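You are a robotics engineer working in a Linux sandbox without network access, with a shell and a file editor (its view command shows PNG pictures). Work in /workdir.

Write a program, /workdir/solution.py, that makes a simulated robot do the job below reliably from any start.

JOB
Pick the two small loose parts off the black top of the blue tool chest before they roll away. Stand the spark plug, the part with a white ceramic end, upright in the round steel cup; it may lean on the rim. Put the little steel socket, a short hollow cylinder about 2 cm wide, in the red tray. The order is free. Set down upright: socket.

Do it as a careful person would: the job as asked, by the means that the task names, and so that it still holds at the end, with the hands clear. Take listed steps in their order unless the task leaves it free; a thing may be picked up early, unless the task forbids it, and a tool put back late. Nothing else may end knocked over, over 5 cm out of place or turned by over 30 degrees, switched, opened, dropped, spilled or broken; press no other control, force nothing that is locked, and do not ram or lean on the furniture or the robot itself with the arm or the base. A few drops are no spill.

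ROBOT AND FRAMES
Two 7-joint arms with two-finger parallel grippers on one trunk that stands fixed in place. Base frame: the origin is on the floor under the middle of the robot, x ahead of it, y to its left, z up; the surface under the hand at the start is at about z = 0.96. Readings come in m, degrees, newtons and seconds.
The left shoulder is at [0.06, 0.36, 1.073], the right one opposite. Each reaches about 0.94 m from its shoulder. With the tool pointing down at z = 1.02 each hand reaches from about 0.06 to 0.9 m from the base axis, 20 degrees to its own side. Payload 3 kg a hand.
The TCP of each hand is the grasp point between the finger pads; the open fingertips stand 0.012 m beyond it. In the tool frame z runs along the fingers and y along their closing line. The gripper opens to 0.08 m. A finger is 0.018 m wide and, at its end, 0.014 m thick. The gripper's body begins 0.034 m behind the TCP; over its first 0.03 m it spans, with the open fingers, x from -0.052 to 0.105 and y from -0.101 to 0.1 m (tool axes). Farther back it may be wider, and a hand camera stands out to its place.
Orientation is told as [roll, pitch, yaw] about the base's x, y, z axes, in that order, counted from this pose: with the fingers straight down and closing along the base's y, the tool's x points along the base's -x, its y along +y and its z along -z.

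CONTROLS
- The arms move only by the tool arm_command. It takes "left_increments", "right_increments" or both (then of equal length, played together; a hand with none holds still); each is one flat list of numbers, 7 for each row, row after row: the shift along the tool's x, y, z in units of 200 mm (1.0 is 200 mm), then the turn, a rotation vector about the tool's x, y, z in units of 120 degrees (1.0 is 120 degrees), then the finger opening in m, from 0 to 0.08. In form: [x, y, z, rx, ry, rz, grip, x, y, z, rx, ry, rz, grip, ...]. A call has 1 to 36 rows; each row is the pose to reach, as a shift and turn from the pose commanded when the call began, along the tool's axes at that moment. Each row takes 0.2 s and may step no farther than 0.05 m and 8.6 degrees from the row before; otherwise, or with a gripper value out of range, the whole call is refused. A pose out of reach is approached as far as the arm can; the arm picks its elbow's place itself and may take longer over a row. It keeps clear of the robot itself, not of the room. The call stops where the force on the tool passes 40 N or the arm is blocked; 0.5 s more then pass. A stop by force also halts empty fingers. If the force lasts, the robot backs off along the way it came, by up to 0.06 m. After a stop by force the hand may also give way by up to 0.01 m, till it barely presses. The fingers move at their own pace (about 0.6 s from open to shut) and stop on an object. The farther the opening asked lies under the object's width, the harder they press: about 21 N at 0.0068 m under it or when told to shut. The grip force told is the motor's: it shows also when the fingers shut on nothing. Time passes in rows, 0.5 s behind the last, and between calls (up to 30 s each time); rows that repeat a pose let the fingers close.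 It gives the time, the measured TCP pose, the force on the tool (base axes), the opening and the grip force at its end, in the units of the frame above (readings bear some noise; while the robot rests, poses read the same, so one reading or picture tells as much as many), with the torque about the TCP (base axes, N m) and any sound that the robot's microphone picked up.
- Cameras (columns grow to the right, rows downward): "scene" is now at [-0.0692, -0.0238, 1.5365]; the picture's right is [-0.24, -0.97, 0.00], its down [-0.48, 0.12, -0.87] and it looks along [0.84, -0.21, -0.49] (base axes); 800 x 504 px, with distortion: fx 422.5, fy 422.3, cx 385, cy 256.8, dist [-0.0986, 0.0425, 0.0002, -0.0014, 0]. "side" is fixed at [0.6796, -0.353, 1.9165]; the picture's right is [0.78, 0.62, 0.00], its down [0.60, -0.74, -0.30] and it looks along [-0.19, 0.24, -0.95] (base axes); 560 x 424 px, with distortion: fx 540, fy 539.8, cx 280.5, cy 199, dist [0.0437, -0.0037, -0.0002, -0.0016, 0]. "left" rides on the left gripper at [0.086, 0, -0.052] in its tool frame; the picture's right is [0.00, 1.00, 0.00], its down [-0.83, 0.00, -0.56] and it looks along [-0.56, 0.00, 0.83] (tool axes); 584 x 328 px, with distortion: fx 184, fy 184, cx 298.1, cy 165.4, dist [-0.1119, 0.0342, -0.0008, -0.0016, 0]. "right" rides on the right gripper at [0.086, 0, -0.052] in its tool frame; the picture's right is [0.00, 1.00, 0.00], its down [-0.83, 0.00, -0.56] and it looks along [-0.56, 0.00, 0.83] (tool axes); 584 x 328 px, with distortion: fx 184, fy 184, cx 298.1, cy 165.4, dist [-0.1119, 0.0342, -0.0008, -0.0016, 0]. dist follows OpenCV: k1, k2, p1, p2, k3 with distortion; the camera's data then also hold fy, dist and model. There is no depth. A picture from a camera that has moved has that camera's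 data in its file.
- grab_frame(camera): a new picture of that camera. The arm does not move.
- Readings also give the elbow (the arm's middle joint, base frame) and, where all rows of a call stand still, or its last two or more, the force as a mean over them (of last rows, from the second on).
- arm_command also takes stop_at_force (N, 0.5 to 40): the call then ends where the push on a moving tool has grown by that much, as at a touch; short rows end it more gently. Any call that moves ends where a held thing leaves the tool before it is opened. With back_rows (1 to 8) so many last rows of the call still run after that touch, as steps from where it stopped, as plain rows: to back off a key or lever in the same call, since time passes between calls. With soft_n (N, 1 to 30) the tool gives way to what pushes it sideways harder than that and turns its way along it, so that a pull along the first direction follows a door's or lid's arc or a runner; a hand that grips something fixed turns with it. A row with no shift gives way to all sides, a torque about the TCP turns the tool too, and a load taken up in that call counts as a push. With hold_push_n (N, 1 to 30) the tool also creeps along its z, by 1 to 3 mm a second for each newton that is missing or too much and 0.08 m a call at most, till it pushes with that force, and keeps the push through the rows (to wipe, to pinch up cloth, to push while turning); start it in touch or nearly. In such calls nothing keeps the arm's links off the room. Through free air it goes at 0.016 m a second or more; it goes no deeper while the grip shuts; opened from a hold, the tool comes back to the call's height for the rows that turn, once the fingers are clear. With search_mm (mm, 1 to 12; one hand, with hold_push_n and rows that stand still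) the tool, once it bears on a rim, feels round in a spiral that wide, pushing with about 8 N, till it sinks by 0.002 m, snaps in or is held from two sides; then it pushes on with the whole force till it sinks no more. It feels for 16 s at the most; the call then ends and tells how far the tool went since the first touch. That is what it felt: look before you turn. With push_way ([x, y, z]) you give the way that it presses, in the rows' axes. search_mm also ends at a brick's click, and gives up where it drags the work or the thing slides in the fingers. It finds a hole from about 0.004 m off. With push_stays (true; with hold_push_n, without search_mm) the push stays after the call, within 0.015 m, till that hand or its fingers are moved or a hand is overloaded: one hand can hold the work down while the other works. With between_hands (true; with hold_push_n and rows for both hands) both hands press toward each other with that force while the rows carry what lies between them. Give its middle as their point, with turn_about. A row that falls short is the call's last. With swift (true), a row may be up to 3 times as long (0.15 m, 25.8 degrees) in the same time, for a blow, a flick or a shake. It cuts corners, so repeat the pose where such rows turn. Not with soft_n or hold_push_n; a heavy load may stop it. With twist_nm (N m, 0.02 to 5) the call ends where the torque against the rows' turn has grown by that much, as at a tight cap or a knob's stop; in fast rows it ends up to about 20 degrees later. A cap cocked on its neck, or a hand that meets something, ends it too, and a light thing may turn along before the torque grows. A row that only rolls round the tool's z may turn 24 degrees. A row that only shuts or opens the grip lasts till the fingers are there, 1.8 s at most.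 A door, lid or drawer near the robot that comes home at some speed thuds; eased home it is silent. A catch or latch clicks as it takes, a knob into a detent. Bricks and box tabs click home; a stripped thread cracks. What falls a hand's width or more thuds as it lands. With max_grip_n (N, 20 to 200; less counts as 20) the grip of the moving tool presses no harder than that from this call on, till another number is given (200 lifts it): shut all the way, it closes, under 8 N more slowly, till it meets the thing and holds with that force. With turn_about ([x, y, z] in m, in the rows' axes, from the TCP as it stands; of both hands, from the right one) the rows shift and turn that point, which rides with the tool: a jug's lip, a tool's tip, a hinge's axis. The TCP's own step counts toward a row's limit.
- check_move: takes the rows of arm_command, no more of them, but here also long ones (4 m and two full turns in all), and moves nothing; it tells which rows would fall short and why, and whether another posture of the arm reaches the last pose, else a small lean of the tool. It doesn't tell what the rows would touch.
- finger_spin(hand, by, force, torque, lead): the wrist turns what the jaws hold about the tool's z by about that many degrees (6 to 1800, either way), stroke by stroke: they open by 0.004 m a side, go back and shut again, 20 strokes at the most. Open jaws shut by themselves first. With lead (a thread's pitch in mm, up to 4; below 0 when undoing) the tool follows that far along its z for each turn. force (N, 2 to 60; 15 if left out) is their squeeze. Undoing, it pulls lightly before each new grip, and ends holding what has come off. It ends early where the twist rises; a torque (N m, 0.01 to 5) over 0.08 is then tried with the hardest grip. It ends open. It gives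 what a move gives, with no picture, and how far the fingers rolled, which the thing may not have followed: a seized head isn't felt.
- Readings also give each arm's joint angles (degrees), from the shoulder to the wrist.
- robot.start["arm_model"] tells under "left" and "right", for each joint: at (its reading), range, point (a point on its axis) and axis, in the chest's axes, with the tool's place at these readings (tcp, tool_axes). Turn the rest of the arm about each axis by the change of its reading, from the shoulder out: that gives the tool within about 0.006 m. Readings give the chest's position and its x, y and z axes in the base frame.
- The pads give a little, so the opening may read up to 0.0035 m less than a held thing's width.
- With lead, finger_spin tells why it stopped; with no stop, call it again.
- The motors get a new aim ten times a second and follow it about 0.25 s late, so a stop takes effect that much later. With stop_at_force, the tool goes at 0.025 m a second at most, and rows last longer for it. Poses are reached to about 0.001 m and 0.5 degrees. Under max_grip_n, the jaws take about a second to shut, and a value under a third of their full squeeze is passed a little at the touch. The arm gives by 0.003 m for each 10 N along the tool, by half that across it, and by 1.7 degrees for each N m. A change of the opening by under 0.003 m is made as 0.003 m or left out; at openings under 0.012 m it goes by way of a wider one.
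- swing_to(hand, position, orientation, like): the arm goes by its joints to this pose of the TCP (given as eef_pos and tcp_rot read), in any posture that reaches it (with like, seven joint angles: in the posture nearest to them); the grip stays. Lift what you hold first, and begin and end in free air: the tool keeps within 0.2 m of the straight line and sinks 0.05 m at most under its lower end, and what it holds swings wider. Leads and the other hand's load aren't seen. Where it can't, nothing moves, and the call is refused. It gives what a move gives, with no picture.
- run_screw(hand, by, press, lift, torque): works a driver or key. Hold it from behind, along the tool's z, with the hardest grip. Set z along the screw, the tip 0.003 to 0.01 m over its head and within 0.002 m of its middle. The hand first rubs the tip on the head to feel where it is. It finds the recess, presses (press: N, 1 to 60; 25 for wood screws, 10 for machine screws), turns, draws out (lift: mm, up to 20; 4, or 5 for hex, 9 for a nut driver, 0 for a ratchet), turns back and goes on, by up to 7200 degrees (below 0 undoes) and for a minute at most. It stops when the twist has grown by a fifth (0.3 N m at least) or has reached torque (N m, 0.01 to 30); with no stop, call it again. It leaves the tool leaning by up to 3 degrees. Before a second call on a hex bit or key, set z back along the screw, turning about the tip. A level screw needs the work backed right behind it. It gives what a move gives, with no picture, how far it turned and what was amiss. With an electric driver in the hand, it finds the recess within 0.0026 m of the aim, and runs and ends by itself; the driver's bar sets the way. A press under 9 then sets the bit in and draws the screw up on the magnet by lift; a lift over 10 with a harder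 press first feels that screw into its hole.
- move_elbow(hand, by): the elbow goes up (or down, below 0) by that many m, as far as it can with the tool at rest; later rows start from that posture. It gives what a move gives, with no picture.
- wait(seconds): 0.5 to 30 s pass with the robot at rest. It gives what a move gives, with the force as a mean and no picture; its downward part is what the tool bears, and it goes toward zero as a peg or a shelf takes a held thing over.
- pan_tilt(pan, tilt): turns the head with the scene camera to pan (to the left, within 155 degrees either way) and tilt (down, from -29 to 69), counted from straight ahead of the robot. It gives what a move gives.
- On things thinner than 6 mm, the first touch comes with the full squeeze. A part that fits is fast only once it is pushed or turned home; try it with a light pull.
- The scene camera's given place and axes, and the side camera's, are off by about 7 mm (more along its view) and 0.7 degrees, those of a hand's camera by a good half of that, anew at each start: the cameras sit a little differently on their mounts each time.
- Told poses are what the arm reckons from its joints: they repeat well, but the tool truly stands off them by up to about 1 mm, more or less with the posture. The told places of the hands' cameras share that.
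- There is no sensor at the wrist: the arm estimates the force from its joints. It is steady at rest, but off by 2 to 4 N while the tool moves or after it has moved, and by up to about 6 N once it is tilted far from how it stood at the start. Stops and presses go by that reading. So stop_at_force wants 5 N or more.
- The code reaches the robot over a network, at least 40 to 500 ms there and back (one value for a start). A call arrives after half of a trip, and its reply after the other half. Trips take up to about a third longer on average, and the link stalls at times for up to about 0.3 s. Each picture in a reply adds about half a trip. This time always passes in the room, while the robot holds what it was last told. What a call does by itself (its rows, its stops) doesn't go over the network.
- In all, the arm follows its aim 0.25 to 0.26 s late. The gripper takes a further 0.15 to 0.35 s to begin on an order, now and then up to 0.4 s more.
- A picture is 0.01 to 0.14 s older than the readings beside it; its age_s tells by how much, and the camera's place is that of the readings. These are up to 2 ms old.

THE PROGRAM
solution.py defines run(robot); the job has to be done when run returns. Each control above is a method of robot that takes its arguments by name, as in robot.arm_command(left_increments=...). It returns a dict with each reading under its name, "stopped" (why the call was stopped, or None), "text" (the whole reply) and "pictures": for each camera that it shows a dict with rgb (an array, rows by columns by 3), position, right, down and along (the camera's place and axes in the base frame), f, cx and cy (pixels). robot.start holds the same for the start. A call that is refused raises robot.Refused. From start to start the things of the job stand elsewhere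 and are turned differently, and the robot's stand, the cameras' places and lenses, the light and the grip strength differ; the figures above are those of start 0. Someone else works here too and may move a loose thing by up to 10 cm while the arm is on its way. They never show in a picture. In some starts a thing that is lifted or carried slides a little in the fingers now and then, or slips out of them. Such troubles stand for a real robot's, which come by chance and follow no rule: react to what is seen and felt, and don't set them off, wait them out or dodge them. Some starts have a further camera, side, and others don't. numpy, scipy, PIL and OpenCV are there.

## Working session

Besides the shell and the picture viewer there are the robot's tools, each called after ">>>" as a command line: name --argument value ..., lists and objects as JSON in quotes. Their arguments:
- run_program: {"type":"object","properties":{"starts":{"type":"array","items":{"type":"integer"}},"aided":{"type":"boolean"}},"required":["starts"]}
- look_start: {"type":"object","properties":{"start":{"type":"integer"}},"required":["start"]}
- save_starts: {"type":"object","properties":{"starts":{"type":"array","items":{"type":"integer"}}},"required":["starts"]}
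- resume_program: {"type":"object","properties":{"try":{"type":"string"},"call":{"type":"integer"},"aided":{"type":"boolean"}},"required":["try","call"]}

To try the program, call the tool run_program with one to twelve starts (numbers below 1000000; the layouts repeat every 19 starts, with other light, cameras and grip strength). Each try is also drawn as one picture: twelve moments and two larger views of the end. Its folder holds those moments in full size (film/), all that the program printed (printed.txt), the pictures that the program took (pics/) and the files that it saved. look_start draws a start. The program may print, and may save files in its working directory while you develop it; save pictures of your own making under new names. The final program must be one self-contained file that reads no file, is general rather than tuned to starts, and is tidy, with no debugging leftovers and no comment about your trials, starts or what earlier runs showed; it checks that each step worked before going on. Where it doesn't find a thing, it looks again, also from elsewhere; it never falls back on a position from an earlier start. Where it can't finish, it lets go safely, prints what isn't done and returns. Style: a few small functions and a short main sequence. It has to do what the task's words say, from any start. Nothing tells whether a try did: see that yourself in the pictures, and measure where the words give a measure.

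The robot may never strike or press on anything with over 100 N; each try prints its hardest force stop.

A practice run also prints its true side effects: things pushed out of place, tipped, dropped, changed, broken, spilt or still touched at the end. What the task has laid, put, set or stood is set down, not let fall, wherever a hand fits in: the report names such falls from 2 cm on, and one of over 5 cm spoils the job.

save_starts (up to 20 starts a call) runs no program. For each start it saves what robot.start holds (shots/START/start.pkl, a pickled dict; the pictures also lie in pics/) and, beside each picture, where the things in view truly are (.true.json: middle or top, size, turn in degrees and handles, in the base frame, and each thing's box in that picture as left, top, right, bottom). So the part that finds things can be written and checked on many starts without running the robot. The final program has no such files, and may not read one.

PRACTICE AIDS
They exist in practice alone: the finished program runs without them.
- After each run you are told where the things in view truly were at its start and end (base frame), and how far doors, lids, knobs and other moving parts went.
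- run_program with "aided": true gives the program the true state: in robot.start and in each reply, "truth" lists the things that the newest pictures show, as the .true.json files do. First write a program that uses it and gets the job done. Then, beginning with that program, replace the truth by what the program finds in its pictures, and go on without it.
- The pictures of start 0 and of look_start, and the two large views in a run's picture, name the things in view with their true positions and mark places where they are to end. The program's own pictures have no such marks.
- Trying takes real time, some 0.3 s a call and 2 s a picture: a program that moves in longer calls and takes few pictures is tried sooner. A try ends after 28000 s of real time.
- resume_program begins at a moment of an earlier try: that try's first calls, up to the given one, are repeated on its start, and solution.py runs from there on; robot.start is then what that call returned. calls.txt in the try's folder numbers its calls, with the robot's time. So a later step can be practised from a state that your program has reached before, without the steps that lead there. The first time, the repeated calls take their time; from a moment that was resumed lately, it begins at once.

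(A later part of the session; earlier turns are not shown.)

```bash
cd /workdir; cat src/1_head.py src/2_vision.py
```

```text
"""Stand the spark plug in the steel cup and the socket in the red tray.

The hand cameras map the chest's top. Each move is rehearsed on a model of the arm and the room, and each step is
checked by sight or touch; after a setback the top is mapped anew and the work goes on from how things then lie.
"""
from collections import namedtuple
from contextlib import suppress
from itertools import chain, islice, product

import cv2
import numpy as np
from scipy.spatial import cKDTree
from scipy.spatial.distance import cdist
from scipy.spatial.transform import Rotation

# Sizes of the things, in metres. The chest stands in a corner of the room.
MAT = 0.96
CHEST_SIZE, CHEST_RIM, RIGHT_WALL_GAP = (0.46, 0.68), 0.014, 0.11
TRAY_SIZE, BLOCK_SIZE, BOX_HEIGHT = (0.13, 0.105), (0.085, 0.055), 0.022
CUP_RADIUS, CUP_HEIGHT, FLOOR = 0.034, 0.06, 0.004
LENGTH = {"plug": 0.082, "socket": 0.028}
RADIUS = {"plug": 0.009, "socket": 0.0093}
GRIP_WIDTH = {"plug": 0.012, "socket": 0.0186}
MOST_SLANT = {"plug": 15, "socket": 20}  # Degrees of lean from which a part still settles on its foot.
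HOME = {"socket": "tray", "plug": "cup"}

UP = np.array([0.0, 0.0, 1.0])
TOOL_DOWN = np.diag([-1.0, 1.0, -1.0])
HAND_CAMERA = np.array([0.086, 0.0, -0.052])

Thing = namedtuple("Thing", "centre axis")  # A part's axis points from its foot to its top.
Pose = namedtuple("Pose", "place axes")


class Setback(Exception):
    """A step did not work out; look again and retry."""


# ---------------------------------------------------------------- geometry

def heading(degrees):
    return np.array([np.cos(np.radians(degrees)), np.sin(np.radians(degrees)), 0.0])


def bearing(vector):
    return np.degrees(np.arctan2(vector[1], vector[0]))


def unit(vector):
    return vector / np.linalg.norm(vector)


def flat_distance(a, b):
    return np.linalg.norm(a[:2] - b[:2])


def at_height(place, z):
    return np.r_[place[:2], z]


def turn(axis, degrees):
    return Rotation.from_rotvec(axis * degrees, degrees=True).as_matrix()


def tool_axes(yaw, pitch=0.0):
    """Fingers down and closing level; a positive pitch raises the camera's side."""
    return Rotation.from_euler("yz", [pitch, yaw], degrees=True).as_matrix() @ TOOL_DOWN


def raised(pose, by):
    return Pose(pose.place + UP * by, pose.axes)


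def over_mat(chest, ahead, left, height=0.0):
    """A place counted from the middle of the chest's top."""
    return at_height(chest.centre + chest.axis * ahead + np.cross(UP, chest.axis) * left, MAT + height)


def standing(thing):
    return thing.axis[2] > 0.7


def lying(thing):
    return abs(thing.axis[2]) < 0.7


def resting_on(name, spot):
    """A part as it stands or lies on a spot."""
    return Thing(spot.centre + UP * (RADIUS[name] if lying(spot) else LENGTH[name] / 2), spot.axis)


def lies_in(holder, things, place):
    """Whether a place is over the floor of the tray or the cup."""
    if holder not in things:
        return False
    offset, axis = place - things[holder].centre, things[holder].axis
    if holder == "cup":
        return np.linalg.norm(offset[:2]) < CUP_RADIUS
    return abs(offset @ axis) < TRAY_SIZE[0] / 2 and abs(offset @ np.cross(UP, axis)) < TRAY_SIZE[1] / 2


def floor_at(things, place):
    return MAT + FLOOR * (lies_in("tray", things, place) or lies_in("cup", things, place))


def rectangle(thing, size, height):
    """Points along the edge of a level rectangle."""
    t = np.linspace(-0.5, 0.5, int(max(size) / 0.004))
    edge = np.vstack([np.c_[t, 0 * t + s] for s in (-0.5, 0.5)] + [np.c_[0 * t + s, t] for s in (-0.5, 0.5)]) * size
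    return at_height(thing.centre, MAT + height) + edge @ np.array([thing.axis, np.cross(UP, thing.axis)])


def outline(name, thing):
    """Points on those parts of a thing that a hand could run into."""
    circle = np.array([heading(a) for a in range(0, 360, 6)])
    if name == "chest":
        return rectangle(thing, np.subtract(CHEST_SIZE, 0.014), CHEST_RIM)
    if name == "tray":
        return rectangle(thing, TRAY_SIZE, BOX_HEIGHT)
    if name == "block":
        return np.vstack([rectangle(thing, np.multiply(BLOCK_SIZE, k), BOX_HEIGHT) for k in (1, 0.7, 0.4, 0.1)])
    if name == "cup":
        return np.vstack([at_height(thing.centre, MAT + h) + circle * (CUP_RADIUS - (CUP_HEIGHT - h) / 8)
                          for h in np.arange(CUP_HEIGHT, 0.01, -0.008)])
    ring = Rotation.align_vectors(thing.axis, UP)[0].apply(circle[::6] * RADIUS[name])
    return np.vstack([thing.centre + ring + thing.axis * s * LENGTH[name] for s in np.linspace(-0.5, 0.5, 12)])


# ---------------------------------------------------------------- seeing

class View:
    """A picture as layers of whiteness and colour, and the camera that took it."""

    def __init__(self, picture, shift=0.0, in_front=()):
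        self.picture, self.in_front = picture, list(in_front)
        self.place = np.array(picture["position"]) + shift
        self.axes = np.array([picture[key] for key in ("right", "down", "along")])
        levels = np.log(cv2.GaussianBlur(picture["rgb"].astype(np.float32) + 4, (0, 0), 0.6))
        levels -= np.median(levels - levels[..., 1:2], axis=(0, 1))
        red, green, blue = np.moveaxis(cv2.GaussianBlur(levels, (0, 0), 0.8), 2, 0)
        self.layers = {"white": levels.min(axis=2), "red": np.clip(red - green, 0.1, 0.7),
                       "blue": np.clip(blue - red, 0.1, 0.7), "brown": np.clip(2 * (green - blue), 0.1, 0.7)}

    def pixels(self, points):
        local = (points - self.place) @ self.axes.T
        x, y = np.moveaxis(local[..., :2] / np.maximum(local[..., 2:], 1e-3), -1, 0)
        k1, k2, p1, p2, k3 = self.picture["dist"]
        r2 = np.minimum(x * x + y * y, 5)
        bulge = 1 + r2 * (k1 + r2 * (k2 + r2 * k3)) + 2 * (p1 * y + p2 * x) * (r2 < 5)
        return np.float32([self.picture["cx"] + self.picture["f"] * (x * bulge + p2 * r2),
                           self.picture["cy"] + self.picture["fy"] * (y * bulge + p1 * r2)]).clip(-2000, 3000)

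    def sample(self, layer, points, in_front=()):
        """A layer's values at a table of points in the room, and how sharply each point is seen."""
        free = np.ones_like(self.layers[layer])
        for body in (*self.in_front, *in_front):
            cv2.fillConvexPoly(free, cv2.convexHull(np.int32(self.pixels(body).T.copy())), 0)
        u, v = self.pixels(points)
        rays = points - self.place
        sharpness = (0.01 * np.abs(rays[..., 2]) / np.linalg.norm(rays, axis=-1) ** 3) ** 2
        values = cv2.remap(self.layers[layer], u, v, cv2.INTER_CUBIC, borderMode=cv2.BORDER_REPLICATE)
        return values, sharpness * (cv2.remap(free, u, v, cv2.INTER_LINEAR) > 0.99)


def hand_bodies(pose, opening):
    """The corners of those parts of a hand that its own camera sees."""
    finger = [(x, opening / 2 + y, z) for x in (-0.01, 0.011)
              for y, z in ((-0.001, 0.012), (0.016, 0.012), (0.03, -0.03), (0, -0.03))]
    palm = [(0.02, y, z) for y in np.linspace(-0.2, 0.2, 9) for z in (-0.03, -0.07)]
    return [pose.place + np.array(body) @ pose.axes.T for body in (finger, np.multiply(finger, (1, -1, 1)), palm)]


def edge_pairs(corners, inward, outward, spacing):
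    """Pairs of points, one within and one without, along a line of corners that runs clockwise."""
    pairs = []
    for start, end in zip(np.array(corners), np.array(corners[1:])):
        normal = unit(np.array([start[1] - end[1], end[0] - start[0]]))
        count = max(round(np.linalg.norm(end - start) / spacing), 1)
        pairs += [(middle - normal * inward, middle + normal * outward)
                  for middle in np.linspace(start, end, 2 * count + 1)[1::2]]
    return pairs


def box_pairs(size, inward, outward, spacing):
    return edge_pairs(np.multiply([(-1, -1), (-1, 1), (1, 1), (1, -1), (-1, -1)], size) / 2, inward, outward, spacing)


def ring_pairs(light, dark, count):
    return [(heading(a)[:2] * light, heading(a)[:2] * dark) for a in np.arange(count) * 360 / count]


def bar_pairs(stations, light, dark):
    return [((s, side * light), (s, side * dark)) for s in stations for side in (-1, 1)]


def plug_pairs():
    """The plug's thread, body and ceramic against the mat, and the ceramic against the metal at both its ends."""
    ends = [pair for t in (-0.003, 0, 0.003) for pair in (((0.031, t), (0.038, 2 * t)), ((0.002, t), (-0.005, t)))]
    return (bar_pairs((-0.032, -0.023), 0.0025, 0.0105) + bar_pairs((-0.014, -0.006), 0.004, 0.014)
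            + bar_pairs(np.linspace(0.002, 0.031, 7), 0.003, 0.0105) + ends)


def camera_error(picture, pose, opening):
    """How far a hand's camera is off its told place, from the light stripes on the two fingers."""
    corners = [(0.0084, -0.005), (0.0084, 0.0098), (0.014, 0.0098), (0.014, -0.006), (0.0255, -0.023)]
    points = np.array([(0.0095, side * (opening / 2 + y), z)
                       for half in zip(*edge_pairs(corners, 0.0012, 0.0012, 0.002))
                       for y, z in half for side in (-1, 1)])
    view, best = View(picture), np.zeros(3)
    for step in (0.002, 0.0006, 0.0002):
        errors = best + step * np.array(list(product(range(-8, 9), repeat=3)))
        white = view.sample("white", pose.place + (points - errors[:, None]) @ pose.axes.T)[0]
        best = errors[np.tanh(np.subtract(*np.split(white, 2, axis=1)) / 0.6).mean(axis=1).argmax()]
    return best


# How a thing looks from above: pairs of a stronger and a weaker point in one layer at one height, their usual
# contrast, the steps and turns to search in, and the least share of the pairs that has to fit.
Pattern = namedtuple("Pattern", "layer height pairs contrast step turns least")
PATTERNS = {
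    "chest": Pattern("blue", 0.012,
                     box_pairs(CHEST_SIZE, 0.004, 0.006, 0.03) + box_pairs(CHEST_SIZE, 0.004, -0.03, 0.06),
                     0.3, 0.004, range(-15, 16, 3), 0.35),
    "tray": Pattern("red", 0.014, box_pairs(TRAY_SIZE, 0.008, 0.01, 0.012),
                    0.3, 0.003, range(0, 180, 10), 0.65),
    "block": Pattern("brown", 0.014, box_pairs(BLOCK_SIZE, 0.008, 0.01, 0.012),
                     0.3, 0.003, range(0, 180, 10), 0.65),
    "cup": Pattern("white", CUP_HEIGHT, ring_pairs(0.034, 0.0385, 32) + ring_pairs(0.034, 0.03, 16),
                   0.4, 0.0015, [0], 0.42),
    "lying plug": Pattern("white", 0.009, plug_pairs(),
                          1.0, 0.002, range(0, 360, 10), 0.76),
    "standing plug": Pattern("white", 0.06, bar_pairs((-0.004, 0, 0.004), 0.004, 0.009),
                             1.0, 0.0015, range(0, 180, 15), 0.75),
    "lying socket": Pattern("white", 0.016, box_pairs((0.027, 0.017), 0.003, 0.004, 0.004),
                            0.6, 0.002, range(0, 180, 15), 0.8),
    "standing socket": Pattern("white", 0.028, ring_pairs(0.008, 0.0118, 16) + ring_pairs(0.008, 0.003, 8),
                               0.4, 0.001, [0], 0.65),
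}


def from_above(views, layer, centre, reach, step, in_front):
    """A level grid of places round a centre, and a layer on it, taken mostly from the sharpest view."""
    halves = np.int32(np.broadcast_to(reach, 2) / step)
    xs, ys = (middle + np.arange(-half, half + 1) * step for middle, half in zip(centre, halves))
    places = np.stack(np.meshgrid(xs, ys, centre[2:], indexing="ij"), axis=-1)[:, :, 0]
    values, weights = np.swapaxes([view.sample(layer, places, in_front) for view in views], 0, 1)
    total = weights.sum(axis=0)
    return places, np.float32((values * weights).sum(axis=0) / np.where(total > 0, total, np.nan))


def match(views, pattern, centre, reach, step, turns, in_front):
    """The share of a pattern's pairs that fit where it fits best, that place, and the turn."""
    rim = int(np.linalg.norm(pattern.pairs, axis=2).max() / step) + 2
    places, image = from_above(views, pattern.layer, centre, np.add(reach, rim * step), step, in_front)
    places = places[rim:-rim, rim:-rim]
    rows, columns = places.shape[:2]
    scores = np.zeros((len(turns), rows, columns), np.float32)
    for score, angle in zip(scores, turns):
        for (a, b), (c, d) in np.int32(np.rint(np.array(pattern.pairs) @ turn(UP, angle)[:2, :2].T / step)) + rim:
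            vote = np.tanh((image[a:a + rows, b:b + columns] - image[c:c + rows, d:d + columns]) / pattern.contrast)
            score += cv2.patchNaNs(vote, 0) / len(pattern.pairs)
    best = np.unravel_index(scores.argmax(), scores.shape)
    weights = np.exp((scores - scores[best]) / 0.02) * (np.linalg.norm(places - places[best[1:]], axis=2) < 0.015)
    weights *= (np.abs(np.subtract(turns, turns[best[0]])) < 16)[:, None, None]
    place = np.average(places, axis=(0, 1), weights=weights.sum(axis=0))
    return float(scores[best]), place, np.average(turns, weights=weights.sum(axis=(1, 2)))


def find(views, look, centre, reach, floor=MAT, in_front=()):
    """How well, and where, a pattern is seen within some reach of a place."""
    pattern = PATTERNS[look]
    centre = at_height(centre, floor + pattern.height)
    _, centre, angle = match(views, pattern, centre, reach, pattern.step, pattern.turns, in_front)
    turns = angle + np.linspace(-1, 1, 9) * np.diff(pattern.turns)[0] if len(pattern.turns) > 1 else [0]
    score, centre, angle = match(views, pattern, centre, 3 * pattern.step, pattern.step / 4, turns, in_front)
    return score, Thing(centre, heading(angle))


def locate(views, things, name, centre, reach):
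    """A thing as it is seen within some reach of a place; None if it isn't seen there."""
    if name not in HOME:
        score, thing = find(views, name, centre, reach)
        return thing if score > PATTERNS[name].least else None
    in_front = [outline(n, things[n]) for n in ("cup", "plug") if n != name and n in things and len(views) > 1]
    best, sighting = 0, None
    for look in ("lying plug",) if name == "plug" else ("lying socket", "standing socket"):
        score, thing = find(views, look, centre, reach, MAT, in_front)
        floor = floor_at(things, thing.centre)
        if floor > MAT:
            score, thing = find(views, look, thing.centre, 0.008, floor, in_front)
        score = (score - PATTERNS[look].least) / (1 - PATTERNS[look].least)
        if score > best:
            spot = Thing(at_height(thing.centre, floor), thing.axis if "lying" in look else UP)
            best, sighting = score, resting_on(name, spot)
    return sighting


def confirm(view, things, name):
    """A thing as a picture shows it, if that is about where and as it is thought to be; else None."""
    thing = things[name]
    look = name if name not in HOME else ("lying " if lying(thing) else "standing ") + name
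    reach = 0.06 if look in ("tray", "lying plug") else 0.012
    leeway = 0.03 if look == "tray" else 0.015
    least = PATTERNS[look].least * (0.62 if look == "cup" else 0.75)  # The cup is as grey as the wall behind it.
    score, seen = find([view], look, thing.centre, reach, floor_at(things, thing.centre) if name in HOME else MAT)
    if score < least or flat_distance(seen.centre, thing.centre) > leeway:
        return None
    return Thing(at_height(seen.centre, thing.centre[2]), seen.axis if lying(thing) else thing.axis)


def plug_standing(views, things):
    """The plug, if its ceramic shows at the height of the cup's rim about where it is thought to stand; else None."""
    score, seen = find(views, "standing plug", things["plug"].centre, 0.014)
    if score < PATTERNS["standing plug"].least:
        return None
    return resting_on("plug", Thing(at_height(seen.centre, floor_at(things, seen.centre)), UP))


def hole_share(view, socket):
    """How dark a standing socket's top is where its six-sided mouth is open, but its foot's square hole is not."""
    circle = np.array([heading(a) for a in range(0, 360, 10)])
    rings = socket.centre + UP * LENGTH["socket"] / 2 + np.multiply.outer((0.003, 0.0056, 0.008), circle)
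    hole, doubtful, wall = np.exp(view.sample("white", rings)[0]).mean(axis=1)
    return (wall - doubtful) / (wall - hole)


def step_ratio(view, socket):
    """How much plainer the step round a lying socket's body is on the supposed foot's side than on the top's."""
    towards = view.place - socket.centre
    face = unit(towards - socket.axis * (towards @ socket.axis)) * RADIUS["socket"]
    around = np.array([turn(socket.axis, a) @ face for a in range(-55, 56, 10)])
    along = np.linspace(-0.01, 0.01, 81)
    white = view.sample("white", socket.centre + around[:, None] + along[:, None] * socket.axis)[0]
    slope = cv2.filter2D(white, -1, np.repeat([[-1.0, 0.0, 1.0]], (4, 3, 4), axis=1))
    steps = np.quantile(np.abs(2 * slope - np.roll(slope, 10, axis=1) - np.roll(slope, -10, axis=1)), 0.4, axis=0)
    return steps[np.abs(along + 0.0047) < 0.0018].max() / steps[np.abs(along - 0.0047) < 0.0018].max()


def ends_mistaken(view, socket):
    """Whether what is taken for the socket's top is its foot."""
    return step_ratio(view, socket) < 0.9 if lying(socket) else hole_share(view, socket) < 0.45
```

```bash
cd /workdir; cat src/3_motion.py src/4_plan.py
```

```text
# ---------------------------------------------------------------- clearance

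# Balls (x, y, z, radius) in the tool frame that fill a hand: its body, the bulge on it, its camera and the wrist.
HAND_BALLS = np.array(
    [(x, y, -0.044, 0.01) for x in (-0.014, 0, 0.014) for y in np.linspace(-0.092, 0.092, 19)]
    + [(x, y, z, 0.02) for x in (-0.013, 0.013) for y in np.linspace(-0.084, 0.084, 9) for z in (-0.062, -0.085, -0.11)]
    + [(-0.038, y, z, 0.015) for y in (-0.03, -0.015, 0, 0.015, 0.03) for z in (-0.058, -0.075)]
    + [(0.093, 0, -0.063, 0.019), (0.072, 0, -0.08, 0.012), (0.052, 0, -0.094, 0.012)]
    + [(0, 0, z, 0.05) for z in (-0.13, -0.16, -0.19, -0.22, -0.245)])
IDLE_HAND = np.array([(0, 0, -0.05, 0.115), (0, 0, -0.12, 0.115), (0, 0, -0.2, 0.08)])


def finger_balls(opening):
    return np.array([(x, side * (opening / 2 + y), z, 0.003)
                     for z in np.arange(0.009, -0.034, -0.006) for x in (-0.007, 0, 0.007) for side in (-1, 1)
                     for y in np.linspace(0.003, 0.011 + (0.009 - z) / 3.3, 3)])


def held_balls(name, held):
    return np.array([(*(held.centre + held.axis * s * (LENGTH[name] - RADIUS[name])), RADIUS[name])
                     for s in np.linspace(-0.5, 0.5, 9)])


def grip_width(name, held):
    return LENGTH[name] if abs(held.axis[1]) > 0.7 else GRIP_WIDTH[name]


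def balls_at(poses, balls):
    return np.vstack([np.c_[pose.place + balls[:, :3] @ pose.axes.T, balls[:, 3]] for pose in poses])


class Room:
    """The walls, the mat, the idle arm and the things that are in the way."""

    def __init__(self, things, idle_arm, ignore=None):
        self.chest = things["chest"]
        self.tree = cKDTree(np.vstack([outline(n, t) for n, t in things.items() if n != ignore]))
        self.idle = np.vstack([idle_arm.link_balls(idle_arm.joints), balls_at([idle_arm.pose], IDLE_HAND)])

    def gap(self, balls):
        """The least free distance round some balls."""
        centres, radii = balls[:, :3], balls[:, 3]
        offset = centres - self.chest.centre
        free = [CHEST_SIZE[0] / 2 - offset @ self.chest.axis,
                CHEST_SIZE[1] / 2 + RIGHT_WALL_GAP + offset @ np.cross(UP, self.chest.axis),
                self.tree.query(centres, distance_upper_bound=radii.max() + 0.03)[0],
                (cdist(centres, self.idle[:, :3]) - self.idle[:, 3]).min(axis=1) - 0.03]
        return (np.min(free, axis=0) - radii).min()

    def hand_gap(self, poses, tips):
        """The same for the hand. The fingers and the mat are known best, so less room counts for more there."""
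        hand = balls_at(poses, HAND_BALLS)
        return min(self.gap(hand), 2 * self.gap(balls_at(poses, tips)), 2 * (hand[:, 2] - hand[:, 3] - MAT).min())


# ---------------------------------------------------------------- arms

def as_vector(pose):
    """Place, swing of the fingers from straight down, and yaw about them."""
    normal = np.cross(-UP, pose.axes[:, 2])
    swing = normal * np.arctan2(np.linalg.norm(normal), -pose.axes[2, 2]) / max(np.linalg.norm(normal), 1e-9)
    twist = Rotation.from_rotvec(-swing).as_matrix() @ pose.axes @ TOOL_DOWN
    return np.r_[pose.place, swing[:2], np.arctan2(twist[1, 0], twist[0, 0])]


def between(start, end, step, long_way=False):
    """Poses from start to end, each within one row of the last."""
    a, b = as_vector(start), as_vector(end)
    yaw = (b[5] - a[5] + np.pi) % (2 * np.pi) - np.pi
    b[5] = a[5] + yaw - long_way * np.sign(yaw) * 2 * np.pi
    turning = np.linalg.norm(b[3:5] - a[3:5]) + abs(b[5] - a[5])
    count = int(max(np.linalg.norm(b[:3] - a[:3]) / step, turning / np.radians(7.5))) + 1
    v = np.linspace(a, b, count + 1)[1:]
    turns = Rotation.from_rotvec(np.c_[v[:, 3:5], np.zeros(count)]) * Rotation.from_rotvec(np.outer(v[:, 5], UP))
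    return [Pose(place, axes @ TOOL_DOWN) for place, axes in zip(v[:, :3], turns.as_matrix())]


class Arm:
    """One arm: its readings, a model to rehearse moves with, and its commands."""

    def __init__(self, robot, side):
        self.robot, self.side, self.sign = robot, side, 1 if side == "left" else -1
        self.opening, self.holds, self.held, self.camera_errors = 0.08, None, None, []
        model = robot.start["arm_model"][side]
        origin, axes = robot.start["chest position"], np.array(robot.start["chest axes"])
        self.zero, self.limits = np.radians(model["at"]), np.radians(model["range"])
        self.points = origin + np.array(model["point"]) @ axes
        self.axes = np.array([unit(axis) for axis in model["axis"] @ axes])
        self.skews = np.array([np.cross(np.eye(3), axis) for axis in self.axes])
        self.tool = Pose(origin + np.array(model["tcp"]) @ axes, (np.array(model["tool_axes"]) @ axes).T)
        self.read(robot.start)

    def read(self, reply):
        turned = Rotation.from_euler("xyz", reply[self.side + "_tcp_rot"], degrees=True).as_matrix()
        self.pose = Pose(np.array(reply[self.side + "_eef_pos"]), turned @ TOOL_DOWN)
        self.joints = np.radians(reply[self.side + "_joint angles"])
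        self.gap = reply[self.side + "_finger_gap"]

    def forward(self, joints):
        """The tool's pose, and a point on and the direction of each joint's axis."""
        change = (joints - self.zero)[:, None, None]
        turns = np.eye(3) + np.sin(change) * self.skews + (1 - np.cos(change)) * (self.skews @ self.skews)
        total, shift, points, axes = np.eye(3), np.zeros(3), [], []
        for point, axis, joint_turn in zip(self.points, self.axes, turns):
            points.append(total @ point + shift)
            axes.append(total @ axis)
            total = total @ joint_turn
            shift = points[-1] - total @ point
        return Pose(total @ self.tool.place + shift, total @ self.tool.axes), np.array(points), np.array(axes)

    def link_balls(self, joints):
        """Balls in the room that fill the elbow, the forearm and the wrist."""
        _, points, axes = self.forward(joints)
        elbow, wrist = points[3], points[4]
        return np.array([(*(elbow + axes[3] * s), 0.07) for s in (-0.06, 0, 0.06)]
                        + [(*(elbow + (wrist - elbow) * s), 0.07) for s in (0.3, 0.5)]
                        + [(*(wrist + (elbow - wrist) * s + axes[5] * t), 0.055)
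                           for s in (0, 0.25) for t in (-0.075, 0, 0.075)])

    def slack(self, joints):
        """Degrees to spare before a joint nears its limit, or the elbow or wrist gets too straight."""
        to_limit = np.degrees(np.min([joints - self.limits[:, 0], self.limits[:, 1] - joints]))
        return min(to_limit - 9, np.degrees(joints[3]) - 37, np.degrees(joints[5]) - 20)

    def solve(self, joints, goal):
        """The nearest joint angles that put the tool at a pose; None if there are none."""
        for _ in range(7):
            pose, points, axes = self.forward(joints)
            skew = goal.axes @ pose.axes.T
            error = np.r_[goal.place - pose.place, (skew - skew.T)[[2, 0, 1], [1, 2, 0]] / 2]
            if np.linalg.norm(error) < 0.0005:
                return joints
            jacobian = np.hstack([np.cross(axes, pose.place - points), axes]).T
            joints = joints + jacobian.T @ np.linalg.solve(jacobian @ jacobian.T + 1e-5 * np.eye(6), error)
        return None

    def track(self, joints, poses):
        """The joint angles along some poses; None if one is out of easy reach."""
        way, least = [], min(0, self.slack(joints) - 2)
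        for goal in poses:
            joints = self.solve(joints, goal)
            if joints is None or self.slack(joints) < least:
                return None
            way.append(joints)
        return way

    def tips(self):
        """Balls in the tool frame that fill the fingers and what they hold."""
        if self.holds:
            return np.vstack([finger_balls(self.gap), held_balls(self.holds, self.held)])
        return finger_balls(self.opening)

    def carried(self, pose):
        return Thing(pose.place + pose.axes @ self.held.centre, pose.axes @ self.held.axis)

    def command(self, poses, **options):
        """Play poses as rows, and check that what is held stays; tells why the arm was stopped, if it was."""
        for first in range(0, len(poses), 36):
            place, axes = self.pose
            rows = [np.r_[axes.T @ (pose.place - place) / 0.2,
                          Rotation.from_matrix(axes.T @ pose.axes).as_rotvec(degrees=True) / 120, self.opening]
                    for pose in poses[first:first + 36]]
            reply = self.robot.arm_command(**{self.side + "_increments": np.ravel(rows).tolist()}, **options)
            self.read(reply)
            if self.holds and self.gap < grip_width(self.holds, self.held) - 0.007:
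                lost, self.holds = self.holds, None
                raise Setback(f"the {lost} is not in the fingers")
            if reply["stopped"]:
                return reply["stopped"]
        return None

    def follow(self, poses):
        """Move through free air, and check the arrival."""
        stopped = self.command(poses)
        if stopped or np.linalg.norm(self.pose.place - poses[-1].place) > 0.006:
            raise Setback(f"the {self.side} arm did not get there ({stopped})")

    def lower(self, pose, beyond=0.0):
        """Go slowly down to a pose, or a little beyond, but no farther than a touch; tells how far short it ended.

        The force reading is rough, so an early touch counts only if it comes again at the same height."""
        for _ in range(4):
            height = self.pose.place[2]
            self.command(between(self.pose, raised(pose, -beyond), 0.003), stop_at_force=6)
            if self.pose.place[2] < pose.place[2] + 0.002 or self.pose.place[2] > height - 0.002:
                break
        return self.pose.place[2] - pose.place[2]

    def grip(self, opening):
        self.opening = opening
        return self.command([self.pose] * 2)


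# ---------------------------------------------------------------- planning

HOVER, MARGINS = 0.075, (0.012, 0.005)
YAWS = sorted(range(-165, 195, 15), key=abs)
Pick = namedtuple("Pick", "arm room margin grasp opening held rows joints")


def rehearse(arm, room, joints, stops, tips, margin):
    """Rows through some stops that keep clear of everything, and the last joint angles; or None."""
    rows = []
    for start, end in zip(stops, stops[1:]):
        for long_way in (False, True) if np.trace(start.axes.T @ end.axes) < 1.5 else (False,):
            leg = between(start, end, 0.03, long_way)
            way = arm.track(joints, leg)
            if (way and room.gap(np.vstack([arm.link_balls(angles) for angles in way])) > margin
                    and room.hand_gap(between(start, end, 0.008, long_way), tips) > margin):
                break
        else:
            return None
        rows, joints = rows + leg + [end] * (len(leg) > 1), way[-1]
    return rows, joints


def route(arm, room, joints, start, goal, tips, margin, hover=HOVER):
    """Rows up, across and to `hover` over a goal, and the joint angles at the goal; or None."""
    if room.hand_gap([goal], tips) < margin:
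        return None
    over, no_tips = raised(goal, hover), HAND_BALLS[:1]  # Going straight up, the fingers leave the way they came.
    leaving = min(margin, room.hand_gap([start], no_tips) - 0.002)
    for height, extra in ((0.09, 0), (0.13, 0.04), (0.17, 0.08), (0, 0)):
        lifted = raised(start, max(0, MAT + height - start.place[2]))
        up = rehearse(arm, room, joints, [start, lifted], no_tips, leaving)
        across = up and rehearse(arm, room, up[1], [lifted, raised(over, extra), over], tips, margin)
        down = across and rehearse(arm, room, across[1], [over, goal], tips, margin)
        if down:
            return up[0] + across[0], down[1]
    return None


def grasps(name, thing, to_stand, cramped):
    """Ways to take a part, the best first. To stand a lying one up, the hand leans over its top end."""
    reach = LENGTH[name] / 2 - min(0.014, LENGTH[name] / 4)
    if not lying(thing):
        pitches = (0, -10, -20, 10, -30) if standing(thing) else (-25, -30, -20)
        return [Pose(thing.centre + UP * reach, tool_axes(yaw, pitch)) for pitch in pitches for yaw in YAWS]
    if to_stand:
        ways = product([0], (45, 40, 35, 30, 25), [reach - 0.002 * (name == "socket")], [0])
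    elif name == "socket":
        shifts = (0, 0.006, -0.006, 0.01, -0.01) if cramped else (0, 0.006, -0.006)
        ways = product((0, 22, -22), (0, -15, 15, -30), shifts, (0, 180, 90, -90))
    else:
        ways = product((0, 22, -22), (0, -15, 15, -30), (0.012, -0.025, 0.025), (0, 180))
    poses = []
    for skew, pitch, shift, side in ways:
        axes = tool_axes(bearing(thing.axis) + side + skew, pitch)
        height = 0.0015 + 0.012 * abs(axes[2, 2]) + 0.009 * abs(axes[2, 0]) - RADIUS[name]
        poses.append(Pose(thing.centre + heading(bearing(thing.axis) + side % 180) * shift + UP * height, axes))
    return poses


def span(name, thing, grasp):
    """How far the fingers have to be open to pass a part."""
    across, along, _ = ((outline(name, thing) - grasp.place) @ grasp.axes).T
    return 2 * np.abs(along[np.abs(across) < 0.014]).max()


def in_tool(pose, thing):
    """Where a part lies in the fingers once they have closed on it."""
    middle, axis = np.array([1.0, 0.0, 1.0]), thing.axis @ pose.axes
    squared_up = unit(axis * (middle if abs(axis[1]) < 0.7 else 1 - middle))
    return Thing((thing.centre - pose.place) @ pose.axes * middle, squared_up)


def resting_poses(name, held, spots):
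    """Poses that rest a held part on one of some spots, at most so aslant that it settles as wanted."""
    def slant(pitch):
        lean = np.arccos(np.clip((tool_axes(0, pitch) @ held.axis)[2], -1, 1))
        return round(abs(np.degrees(lean - np.arccos(spots[0].axis[2]))))

    pitches = [pitch for pitch in range(-55, 50, 5) if slant(pitch) <= MOST_SLANT[name]]
    for pitch, spot in product(sorted(pitches, key=lambda pitch: (slant(pitch), abs(pitch))), spots):
        axis = tool_axes(0, pitch) @ held.axis
        height = LENGTH[name] / 2 * abs(axis[2]) + RADIUS[name] * np.linalg.norm(axis[:2])
        for yaw in YAWS if standing(spot) else [bearing(spot.axis) - bearing(axis)]:
            yield Pose(spot.centre + UP * height - tool_axes(yaw, pitch) @ held.centre, tool_axes(yaw, pitch))


def home_spots(things, name):
    """Where on the floor of the cup or the tray a part is to stand."""
    holder = things[HOME[name]]
    return [Thing(at_height(holder.centre + holder.axis * shift, MAT + FLOOR), UP)
            for shift in ((0,) if name == "plug" else (0, 0.025, -0.025))]


def free_spots(things, name):
    """Spots on the mat, well away from the other things, to stand or lay a part on; the nearest first."""
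    thing = things[name]
    others = cKDTree(np.vstack([outline(n, t) for n, t in things.items() if n != name])[:, :2])
    grid = [over_mat(things["chest"], x, y) for x in np.arange(-0.16, 0.11, 0.04) for y in np.arange(-0.24, 0.25, 0.04)]
    places = [place for place in grid if others.query(place[:2])[0] > 0.045 + LENGTH[name] / 2]
    axes = [UP] if standing(thing) else [heading(yaw) for yaw in (0, 45, -45, 90, -90, 135, -135, 180)]
    return sorted((Thing(place, axis) for place in places for axis in axes),
                  key=lambda spot: flat_distance(spot.centre, thing.centre) - 0.03 * spot.axis @ thing.axis)


def plan_carry(arm, room, joints, start, name, held, spots, margins=MARGINS):
    """The first resting pose that a held part can be brought to, and the rows to just over it; or None."""
    tips = np.vstack([finger_balls(grip_width(name, held) + 0.008), held_balls(name, held)])
    for margin in margins:
        for goal in resting_poses(name, held, spots):
            way = route(arm, room, joints, start, goal, tips, margin)
            if way:
                return goal, way[0]
    return None


def arm_picks(arm, room, name, thing, to_stand, margin):
    """The ways in which an arm can get at a part, with nothing else between its fingers."""
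    for grasp in grasps(name, thing, to_stand, cramped=margin < MARGINS[0]):
        held, opening = in_tool(grasp, thing), span(name, thing, grasp) + 2 * margin
        tips = np.vstack([finger_balls(opening), finger_balls(grip_width(name, held))])
        way = route(arm, room, arm.joints, arm.pose, grasp, tips, margin)
        if way:
            yield Pick(arm, room, margin, grasp, opening, held, *way)


def picks(arms, things, name, to_stand, margins=MARGINS):
    """The best few ways for each arm to take a part; those with more room, and of the nearer arm, first."""
    nearest = sorted(arms, key=lambda arm: flat_distance(arm.points[0], things[name].centre))
    for margin, (arm, idle) in product(margins, (nearest, nearest[::-1])):
        yield from islice(arm_picks(arm, Room(things, idle, name), name, things[name], to_stand, margin), 5)


def first_leading_to(spots, name, some_picks):
    for pick in some_picks:
        if plan_carry(pick.arm, pick.room, pick.joints, pick.grasp, name, pick.held, spots, [pick.margin]):
            return pick
    return None


def plan_move(arms, things, name):
    """A pick and the spots it leads to: home, or else a place on the mat, best one from which the way home is open."""
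    def home_pick(thing, margins):
        return first_leading_to(homes, name, picks(arms, {**things, name: thing}, name, True, margins))

    homes, spots = home_spots(things, name), free_spots(things, name)
    pick = home_pick(things[name], MARGINS)
    if pick:
        return pick, homes
    any_picks = list(picks(arms, things, name, standing(things[name])))
    leading_home = (spot for spot in spots[:120] if home_pick(resting_on(name, spot), MARGINS[:1]))
    midmost = sorted(spots, key=lambda spot: flat_distance(spot.centre, things["chest"].centre))
    for spot in chain(islice(leading_home, 8), midmost[:16]) if any_picks else ():
        pick = first_leading_to([spot], name, any_picks)
        if pick:
            return pick, [spot]
    raise Setback(f"there is no safe way to take the {name}")
```

```bash
cd /workdir; cat src/5_job.py; cat dev/spy.py; cat dev/build.sh
```

```text
# ---------------------------------------------------------------- looking round

REST_PLACES, REST_HEIGHT = ((0.45, 0.39), (0.52, 0.36), (0.58, 0.3)), 1.28
REST_JOINTS = [0, -29, 0, 116, 0, 92, 0]
SURVEY_YAWS = (0, 50, -50)
# The camera's height over a place, how far short of it it stays, and the hand's pitch; the steepest view first.
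STEEP_VIEWS = ((0.1, 0.025, 0), (0.11, 0.055, -15), (0.11, 0.09, -25), (0.11, 0.115, -30), (0.1, 0.14, -35))


class Cell:
    """The two arms, and what is known of the things on the chest."""

    def __init__(self, robot):
        self.robot, self.arms = robot, [Arm(robot, "left"), Arm(robot, "right")]
        self.things, self.missed, self.handled, self.checked = {}, {}, set(), set()

    def holder(self, name):
        return next((arm for arm in self.arms if arm.holds == name), None)

    def other(self, arm):
        return self.arms[arm is self.arms[0]]

    def room(self, arm):
        return Room(self.things, self.other(arm), arm.holds)

    def move(self, arm, poses):
        """Go to the first of some poses that can be reached safely; tells whether there was one."""
        room = self.room(arm)
        for margin, pose in product(MARGINS, poses):
            way = route(arm, room, arm.joints, arm.pose, pose, arm.tips(), margin, hover=0)
            if way:
                arm.follow(way[0])
                return True
        return False

    def park(self, arm):
        """Take a hand out of the way, a loaded one no farther than the mat reaches; tells whether it got there."""
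        places = [np.array([x, arm.sign * y, REST_HEIGHT]) for x, y in REST_PLACES]
        if arm.holds:
            places = [over_mat(self.things["chest"], ahead, arm.sign * 0.2, 0.14) for ahead in (-0.08, 0)]
        parked = self.move(arm, [Pose(place, tool_axes(yaw)) for yaw in (0, 60, -60) for place in places])
        if parked and not arm.holds and abs(arm.joints[2]) > np.radians(10):  # The elbow has drifted sideways.
            arm.read(self.robot.swing_to(hand=arm.side, position=places[0].tolist(), orientation=[0, 0, 0],
                                         like=REST_JOINTS))
        return parked

    def shoot(self, arm):
        return self.robot.grab_frame(camera=arm.side)["pictures"][arm.side], arm.pose

    def view(self, arm, picture, pose):
        in_front = hand_bodies(pose, arm.gap) + ([outline(arm.holds, arm.carried(pose))] if arm.holds else [])
        return View(picture, pose.axes @ np.median(arm.camera_errors or [np.zeros(3)], axis=0), in_front)

    def note(self, name, thing):
        """Keep a sighting. A lying socket's ends look alike, so its top stays where it was thought to be."""
        if name == "socket" and lying(thing):
            before = self.things.get(name)
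            top = before.axis if before and lying(before) else heading(0)
            thing = Thing(thing.centre, thing.axis * np.copysign(1, thing.axis @ top))
        self.things[name] = thing
        return thing

    def at_home(self, name):
        thing = self.things.get(name)
        return bool(thing) and standing(thing) and lies_in(HOME[name], self.things, thing.centre)


def find_chest(cell):
    """Find the chest roughly, in front of the robot, in the first pictures or else by turning the head."""
    def head_pictures(pan):
        cell.robot.pan_tilt(pan=pan, tilt=35)
        return cell.robot.grab_frame(camera="scene")["pictures"]

    for pictures in chain([cell.robot.start["pictures"]], map(head_pictures, (-15, 15, -40))):
        chest = locate([View(picture) for picture in pictures.values()], {}, "chest", np.array([0.65, -0.1]), 0.3)
        if chest:
            return chest
    raise Setback("the tool chest is not in sight")


def tour(cell, arm, yaw):
    """Pictures of one half of the chest's top, from a hand that passes over it."""
    shots = []
    if not arm.holds:
        arm.opening = 0.08
    for ahead, height, pitch in ((-0.16, 0.16, 0), (-0.04, 0.16, 0), (0.08, 0.16, 0), (0.17, 0.2, -25)):
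        places = [over_mat(cell.things["chest"], ahead - back, arm.sign * 0.16, height) for back in (0, 0.04)]
        if cell.move(arm, [Pose(place, tool_axes(yaw, pitch)) for place in places]):
            shots.append(cell.shoot(arm))
            if not (arm.holds or yaw or pitch):
                arm.camera_errors.append(camera_error(*shots[-1], arm.gap))
    cell.park(arm)
    return [cell.view(arm, *shot) for shot in shots]


def upright_plug(views, things, last_look):
    """Where to seek a plug that doesn't lie on the mat: on the spot where it was stood, or else in the cup."""
    stood = "plug" in things and standing(things["plug"])
    seen = stood and plug_standing(views, things)
    if not seen and (stood or last_look) and "cup" in things:
        return resting_on("plug", home_spots(things, "plug")[0])
    return seen


def survey(cell):
    """Find everything on the chest anew; what isn't seen is looked for from other sides."""
    things = cell.things
    things["chest"] = things.get("chest") or find_chest(cell)
    for arm in cell.arms[::-1]:
        cell.park(arm)
    wanted = [name for name in ("tray", "block", "cup", "plug", "socket") if not cell.holder(name)]
    for yaw in SURVEY_YAWS:
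        views = [view for arm in cell.arms for view in tour(cell, arm, yaw)]
        if not views:
            continue
        things["chest"] = locate(views, {}, "chest", things["chest"].centre, 0.03) or things["chest"]
        for name in list(wanted):
            thing = locate(views, things, name, things["chest"].centre, np.divide(CHEST_SIZE, 2) - 0.012)
            if name == "plug" and not thing:
                thing = upright_plug(views, things, last_look=yaw == SURVEY_YAWS[-1])
            if thing:
                cell.note(name, thing)
                wanted.remove(name)
        if set(wanted) <= {"block"}:
            return
    for name in wanted:
        things.pop(name, None)


def look_at(cell, arm, name):
    """Check from where the hand is that a thing is still in its place, and tell how it lies there."""
    before = cell.things[name]
    thing = confirm(cell.view(arm, *cell.shoot(arm)), cell.things, name)
    if thing:
        return thing
    if name in cell.missed and flat_distance(cell.missed[name], before.centre) < 0.005:
        return before  # A survey has found it in this place again, so it is only hard to see from here.
    cell.missed[name] = before.centre
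    raise Setback(f"the {name} is not where it was")


def view_from_above(cell, place):
    """A close picture of a place from as nearly straight above as a hand can get."""
    poses = [Pose(place + UP * up - heading(yaw) * short - tool_axes(yaw, pitch) @ HAND_CAMERA, tool_axes(yaw, pitch))
             for up, short, pitch in STEEP_VIEWS for yaw in YAWS]
    for arm in sorted(cell.arms, key=lambda arm: np.linalg.norm(arm.pose.place - place)):
        view = cell.move(arm, poses) and cell.view(arm, *cell.shoot(arm))
        cell.park(arm)
        if view:
            return view
    raise Setback("no hand can look there")


def inspect(cell, name):
    """See how a part rests and which end of it is which; tells whether it stands where it should."""
    things, before = cell.things, cell.things[name]
    cell.checked.discard(name)
    view = view_from_above(cell, before.centre + UP * LENGTH[name] / 2)
    if name == "plug" and standing(before):
        thing = plug_standing([view], things)
    else:
        thing = locate([view], things, name, before.centre, 0.03)
    if not thing:
        del things[name]
        raise Setback(f"the {name} is not where it was put")
    thing = cell.note(name, thing)
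    if name == "socket" and ends_mistaken(view, thing):
        things[name] = Thing(thing.centre, -thing.axis)
    if not cell.at_home(name):
        return False
    if not confirm(view, things, HOME[name]):
        raise Setback(f"the {HOME[name]} is not where it was")
    cell.checked.add(name)
    return True


# ---------------------------------------------------------------- the job

def reach_down(arm, name, pose):
    if arm.lower(pose) > 0.004:
        raise Setback(f"the hand met something beside the {name}")


def approach(cell, name):
    """Bring open fingers to just over a part, looking twice on the way; the plan, or None if it is out of date."""
    pick, spots = plan_move(cell.arms, cell.things, name)
    arm, grasp, planned = pick.arm, pick.grasp, cell.things[name]
    if cell.other(arm).pose.place[2] < 1.2 and cell.park(cell.other(arm)):
        return None
    arm.opening = pick.opening
    arm.follow(pick.rows)
    seen = cell.note(name, look_at(cell, arm, name))
    if flat_distance(seen.centre, planned.centre) > 0.005 or seen.axis @ planned.axis < 0.99:
        return None
    reach_down(arm, name, raised(grasp, max(0.025, 0.06 - UP @ grasp.axes @ HAND_CAMERA)))
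    seen = look_at(cell, arm, name)
    if abs((seen.centre - planned.centre) @ grasp.axes[:, 1]) > 0.004:
        cell.note(name, seen)
        return None
    return pick, spots


def pick_up(cell, name):
    """Take a part; tells with which arm, and the spots that it can go to next."""
    plan = next(filter(None, (approach(cell, name) for _ in range(5))), None)
    if not plan:
        raise Setback(f"the {name} does not lie still")
    pick, spots = plan
    arm, width = pick.arm, pick.opening - 2 * pick.margin
    cell.handled.add(name)
    reach_down(arm, name, pick.grasp)
    arm.holds, arm.held = name, pick.held
    if arm.grip(0.0) or arm.gap > width + 0.003:
        arm.holds = None
        arm.grip(pick.opening)
        raise Setback(f"the fingers closed on more than the {name}")
    return arm, spots


def set_down(cell, arm, wanted):
    """Bring a held part to one of the wanted spots, or else to a free one, lower it till it touches, and let go."""
    name, room = arm.holds, cell.room(arm)
    for spots in [wanted] + [[spot] for spot in free_spots(cell.things, name)[:80]]:
        plan = spots and plan_carry(arm, room, arm.joints, arm.pose, name, arm.held, spots)
        if plan:
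            break
    else:
        raise Setback(f"there is no safe way to put the {name} down")
    goal, rows = plan
    arm.follow(rows)
    if lies_in(HOME[name], cell.things, spots[0].centre):
        look_at(cell, arm, HOME[name])
    if arm.lower(goal, beyond=0.008) > 0.02:
        raise Setback(f"the {name} met something on the way down")
    centre, arm.holds = arm.carried(arm.pose).centre, None
    cell.things[name] = resting_on(name, Thing(at_height(centre, spots[0].centre[2]), spots[0].axis))
    arm.grip(grip_width(name, arm.held) + 0.01)
    arm.follow(between(arm.pose, raised(goal, HOVER), 0.015))


def bring_home(cell, name):
    """Move a part, by way of the mat where one grasp won't do, till it is seen to stand where it should."""
    if not (name in cell.things and HOME[name] in cell.things):
        raise Setback(f"the {name} or the {HOME[name]} is not in sight")
    if cell.holder(name):
        set_down(cell, cell.holder(name), home_spots(cell.things, name))
    for _ in range(6):
        if (name in cell.handled or cell.at_home(name)) and inspect(cell, name):
            return
        set_down(cell, *pick_up(cell, name))
    raise Setback(f"the {name} does not stay in the {HOME[name]}")


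def give_up(cell):
    """Rest on the mat what is still held, clear the hands, and tell what isn't done."""
    for arm in cell.arms if "chest" in cell.things else ():
        for _ in range(3):
            with suppress(Setback, cell.robot.Refused):
                if arm.holds:
                    set_down(cell, arm, [])
        with suppress(Setback, cell.robot.Refused):
            cell.park(arm)
    for name in HOME:
        if not (cell.at_home(name) and name in cell.checked):
            print(f"Not done: the {name} was not seen to stand in the {HOME[name]}.")


def run(robot):
    cell, order = Cell(robot), ["socket", "plug"]
    for _ in range(12):
        try:
            survey(cell)
            for name in order:
                bring_home(cell, name)
            if inspect(cell, order[0]):
                print("The plug stands in the cup and the socket in the tray.")
                return
        except (Setback, robot.Refused) as trouble:
            print("Looking again:", trouble)
            order = sorted(order[::-1], key=lambda name: not cell.holder(name))
    give_up(cell)


import json, time, traceback
STATE = {"truth": {}, "n": 0, "shots": 0, "tag": "", "t": 0}
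def log(*a): print(*a, file=open("log.txt", "a"))
def short(a, n=3): return np.round(a, n).tolist()

class Spy:
    def __init__(s, robot, start=None):
        s.r = robot; s.start = start or robot.start; s.Refused = robot.Refused; s.take(s.start)
    def take(s, rep):
        for t in rep.get("truth", []):
            for n in ("plug", "socket", "cup", "tray", "block"):
                if n in t["name"]: STATE["truth"][n] = dict(t, n=STATE["n"])
    def __getattr__(s, name):
        def call(**kw):
            rep = getattr(s.r, name)(**kw); STATE["n"] += 1; s.take(rep)
            with open("spy.txt", "a") as f:
                h = "left" if "left_increments" in kw or kw.get("hand") == "left" else "right"
                if name == "grab_frame":
                    print(STATE["n"], name, kw["camera"], file=f)
                elif "t" in rep:
                    STATE["t"] = rep["t"]; STATE["last"] = rep
                    print(STATE["n"], rep["t"], name, h, len(kw.get(h + "_increments", [])) // 7, rep[h + "_eef_pos"], rep[h + "_tcp_rot"], rep[h + "_wrist_force"], rep[h + "_joint angles"], rep[h + "_finger_gap"], (rep["stopped"] or "")[:90], [(k, v) for k, v in rep.items() if "sound" in k or "hear" in k] or "", file=f)
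            return rep
        return call

def true_thing(n):
    t = STATE["truth"][n]
    return Thing(np.array(t["centre"]), heading(t["yaw"]) if n in ("tray", "block") else turn(heading(t["yaw"]), t["tilt"]) @ UP)

plain_shoot = Cell.shoot
def shoot(self, arm):
    import inspect as insp
    picture, pose = plain_shoot(self, arm); p = dict(picture); p.pop("rgb")
    tag = [f.function for f in insp.stack()[1:7] if f.function in ("tour", "pick_up", "set_down", "inspect")]
    p.update(tag=(tag or ["other"])[0], camera=arm.side, tcp=pose.place, axes=pose.axes, gap=arm.gap, err=np.median(arm.camera_errors or [np.zeros(3)], axis=0), holds=arm.holds, held=arm.held, n=STATE["n"],
             things={k: list(true_thing(k)) for k in STATE["truth"]}, belief={k: list(v) for k, v in self.things.items()}, truth=STATE["truth"])
    cv2.imwrite(f"d{STATE['n']:03d}.png", picture["rgb"][:, :, ::-1])
    json.dump(p, open(f"d{STATE['n']:03d}.json", "w"), default=lambda a: np.asarray(a).tolist())
    if arm.holds and STATE["truth"].get(arm.holds, {}).get("n") == STATE["n"]:
        t = true_thing(arm.holds)
        log(f"  {STATE['n']} held {arm.holds} off mm", short(((t.centre - pose.place) @ pose.axes - arm.held.centre) * 1e3, 0), "tilt", STATE["truth"][arm.holds]["tilt"], "want", round(np.degrees(np.arccos(np.clip(arm.carried(pose).axis[2], -1, 1)))), "gap", arm.gap)
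    return picture, pose
Cell.shoot = shoot

plain_find = find
def find(views, look, centre, reach, *a, **k):
    score, thing = plain_find(views, look, centre, reach, *a, **k); n = look.split()[-1]
    if n in HOME or len(views) > 1 or score > PATTERNS[look].least:
        t = STATE["truth"].get(n)
        print(f"{STATE['n']} {len(views)}v {look} r{np.max(reach):.2f} {score:.2f}", short(thing.centre[:2]), f"{bearing(thing.axis):.0f}", ("err", short((thing.centre - t["centre"])[:2] * 1e3, 1), "tilt", t["tilt"]) if t else "", file=open("find.txt", "a"))
    return score, thing

plain_hole = hole_share
def hole_share(view, socket):
    r = plain_hole(view, socket); log(f"  hole {r:.2f} tilt", STATE["truth"]["socket"]["tilt"]); return r

plain_step = step_ratio
def step_ratio(view, socket):
    r = plain_step(view, socket); log(f"  step {r:.2f}"); return r

def traced(f):
    def g(*a, **k):
        t = time.process_time()
        try:
            r = f(*a, **k)
        except Exception as e:
            log(STATE["n"], STATE["t"], f.__name__, "RAISED", repr(e)[:200]); raise
        extra = ""
        if f.__name__ == "plan_move":
            v = as_vector(r[0].grasp); extra = f"{a[2]} {r[0].arm.side} at {short(r[0].grasp.place)} open {r[0].opening:.3f} yaw {np.degrees(v[5]):.0f} tilt {np.degrees(np.hypot(*v[3:5])):.0f} to {short(r[1][0].centre)} {short(r[1][0].axis, 1)}"
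        if f.__name__ in ("survey", "inspect"):
            extra = " ".join(f"{n} {short(a[0].things[n].centre)} {short(a[0].things[n].axis, 1)}" + (f" true {STATE['truth'][n]['centre']} tilt {STATE['truth'][n]['tilt']};" if n in STATE["truth"] else "") for n in (a[1:] or HOME) if n in a[0].things)
        log(STATE["n"], STATE["t"], f.__name__, extra, f"cpu {time.process_time() - t:.1f}")
        return r
    return g
survey, plan_move, pick_up, set_down, inspect = map(traced, (survey, plan_move, pick_up, set_down, inspect))

plain_run = run
def run(robot):
    try:
        plain_run(Spy(robot))
    except Exception:
        log(traceback.format_exc()); print("CRASH", traceback.format_exc()[-300:])
#!/bin/bash
# usage: build.sh [extra files appended]
cd /workdir; cat src/[0-9]_*.py "$@" > solution.py
```

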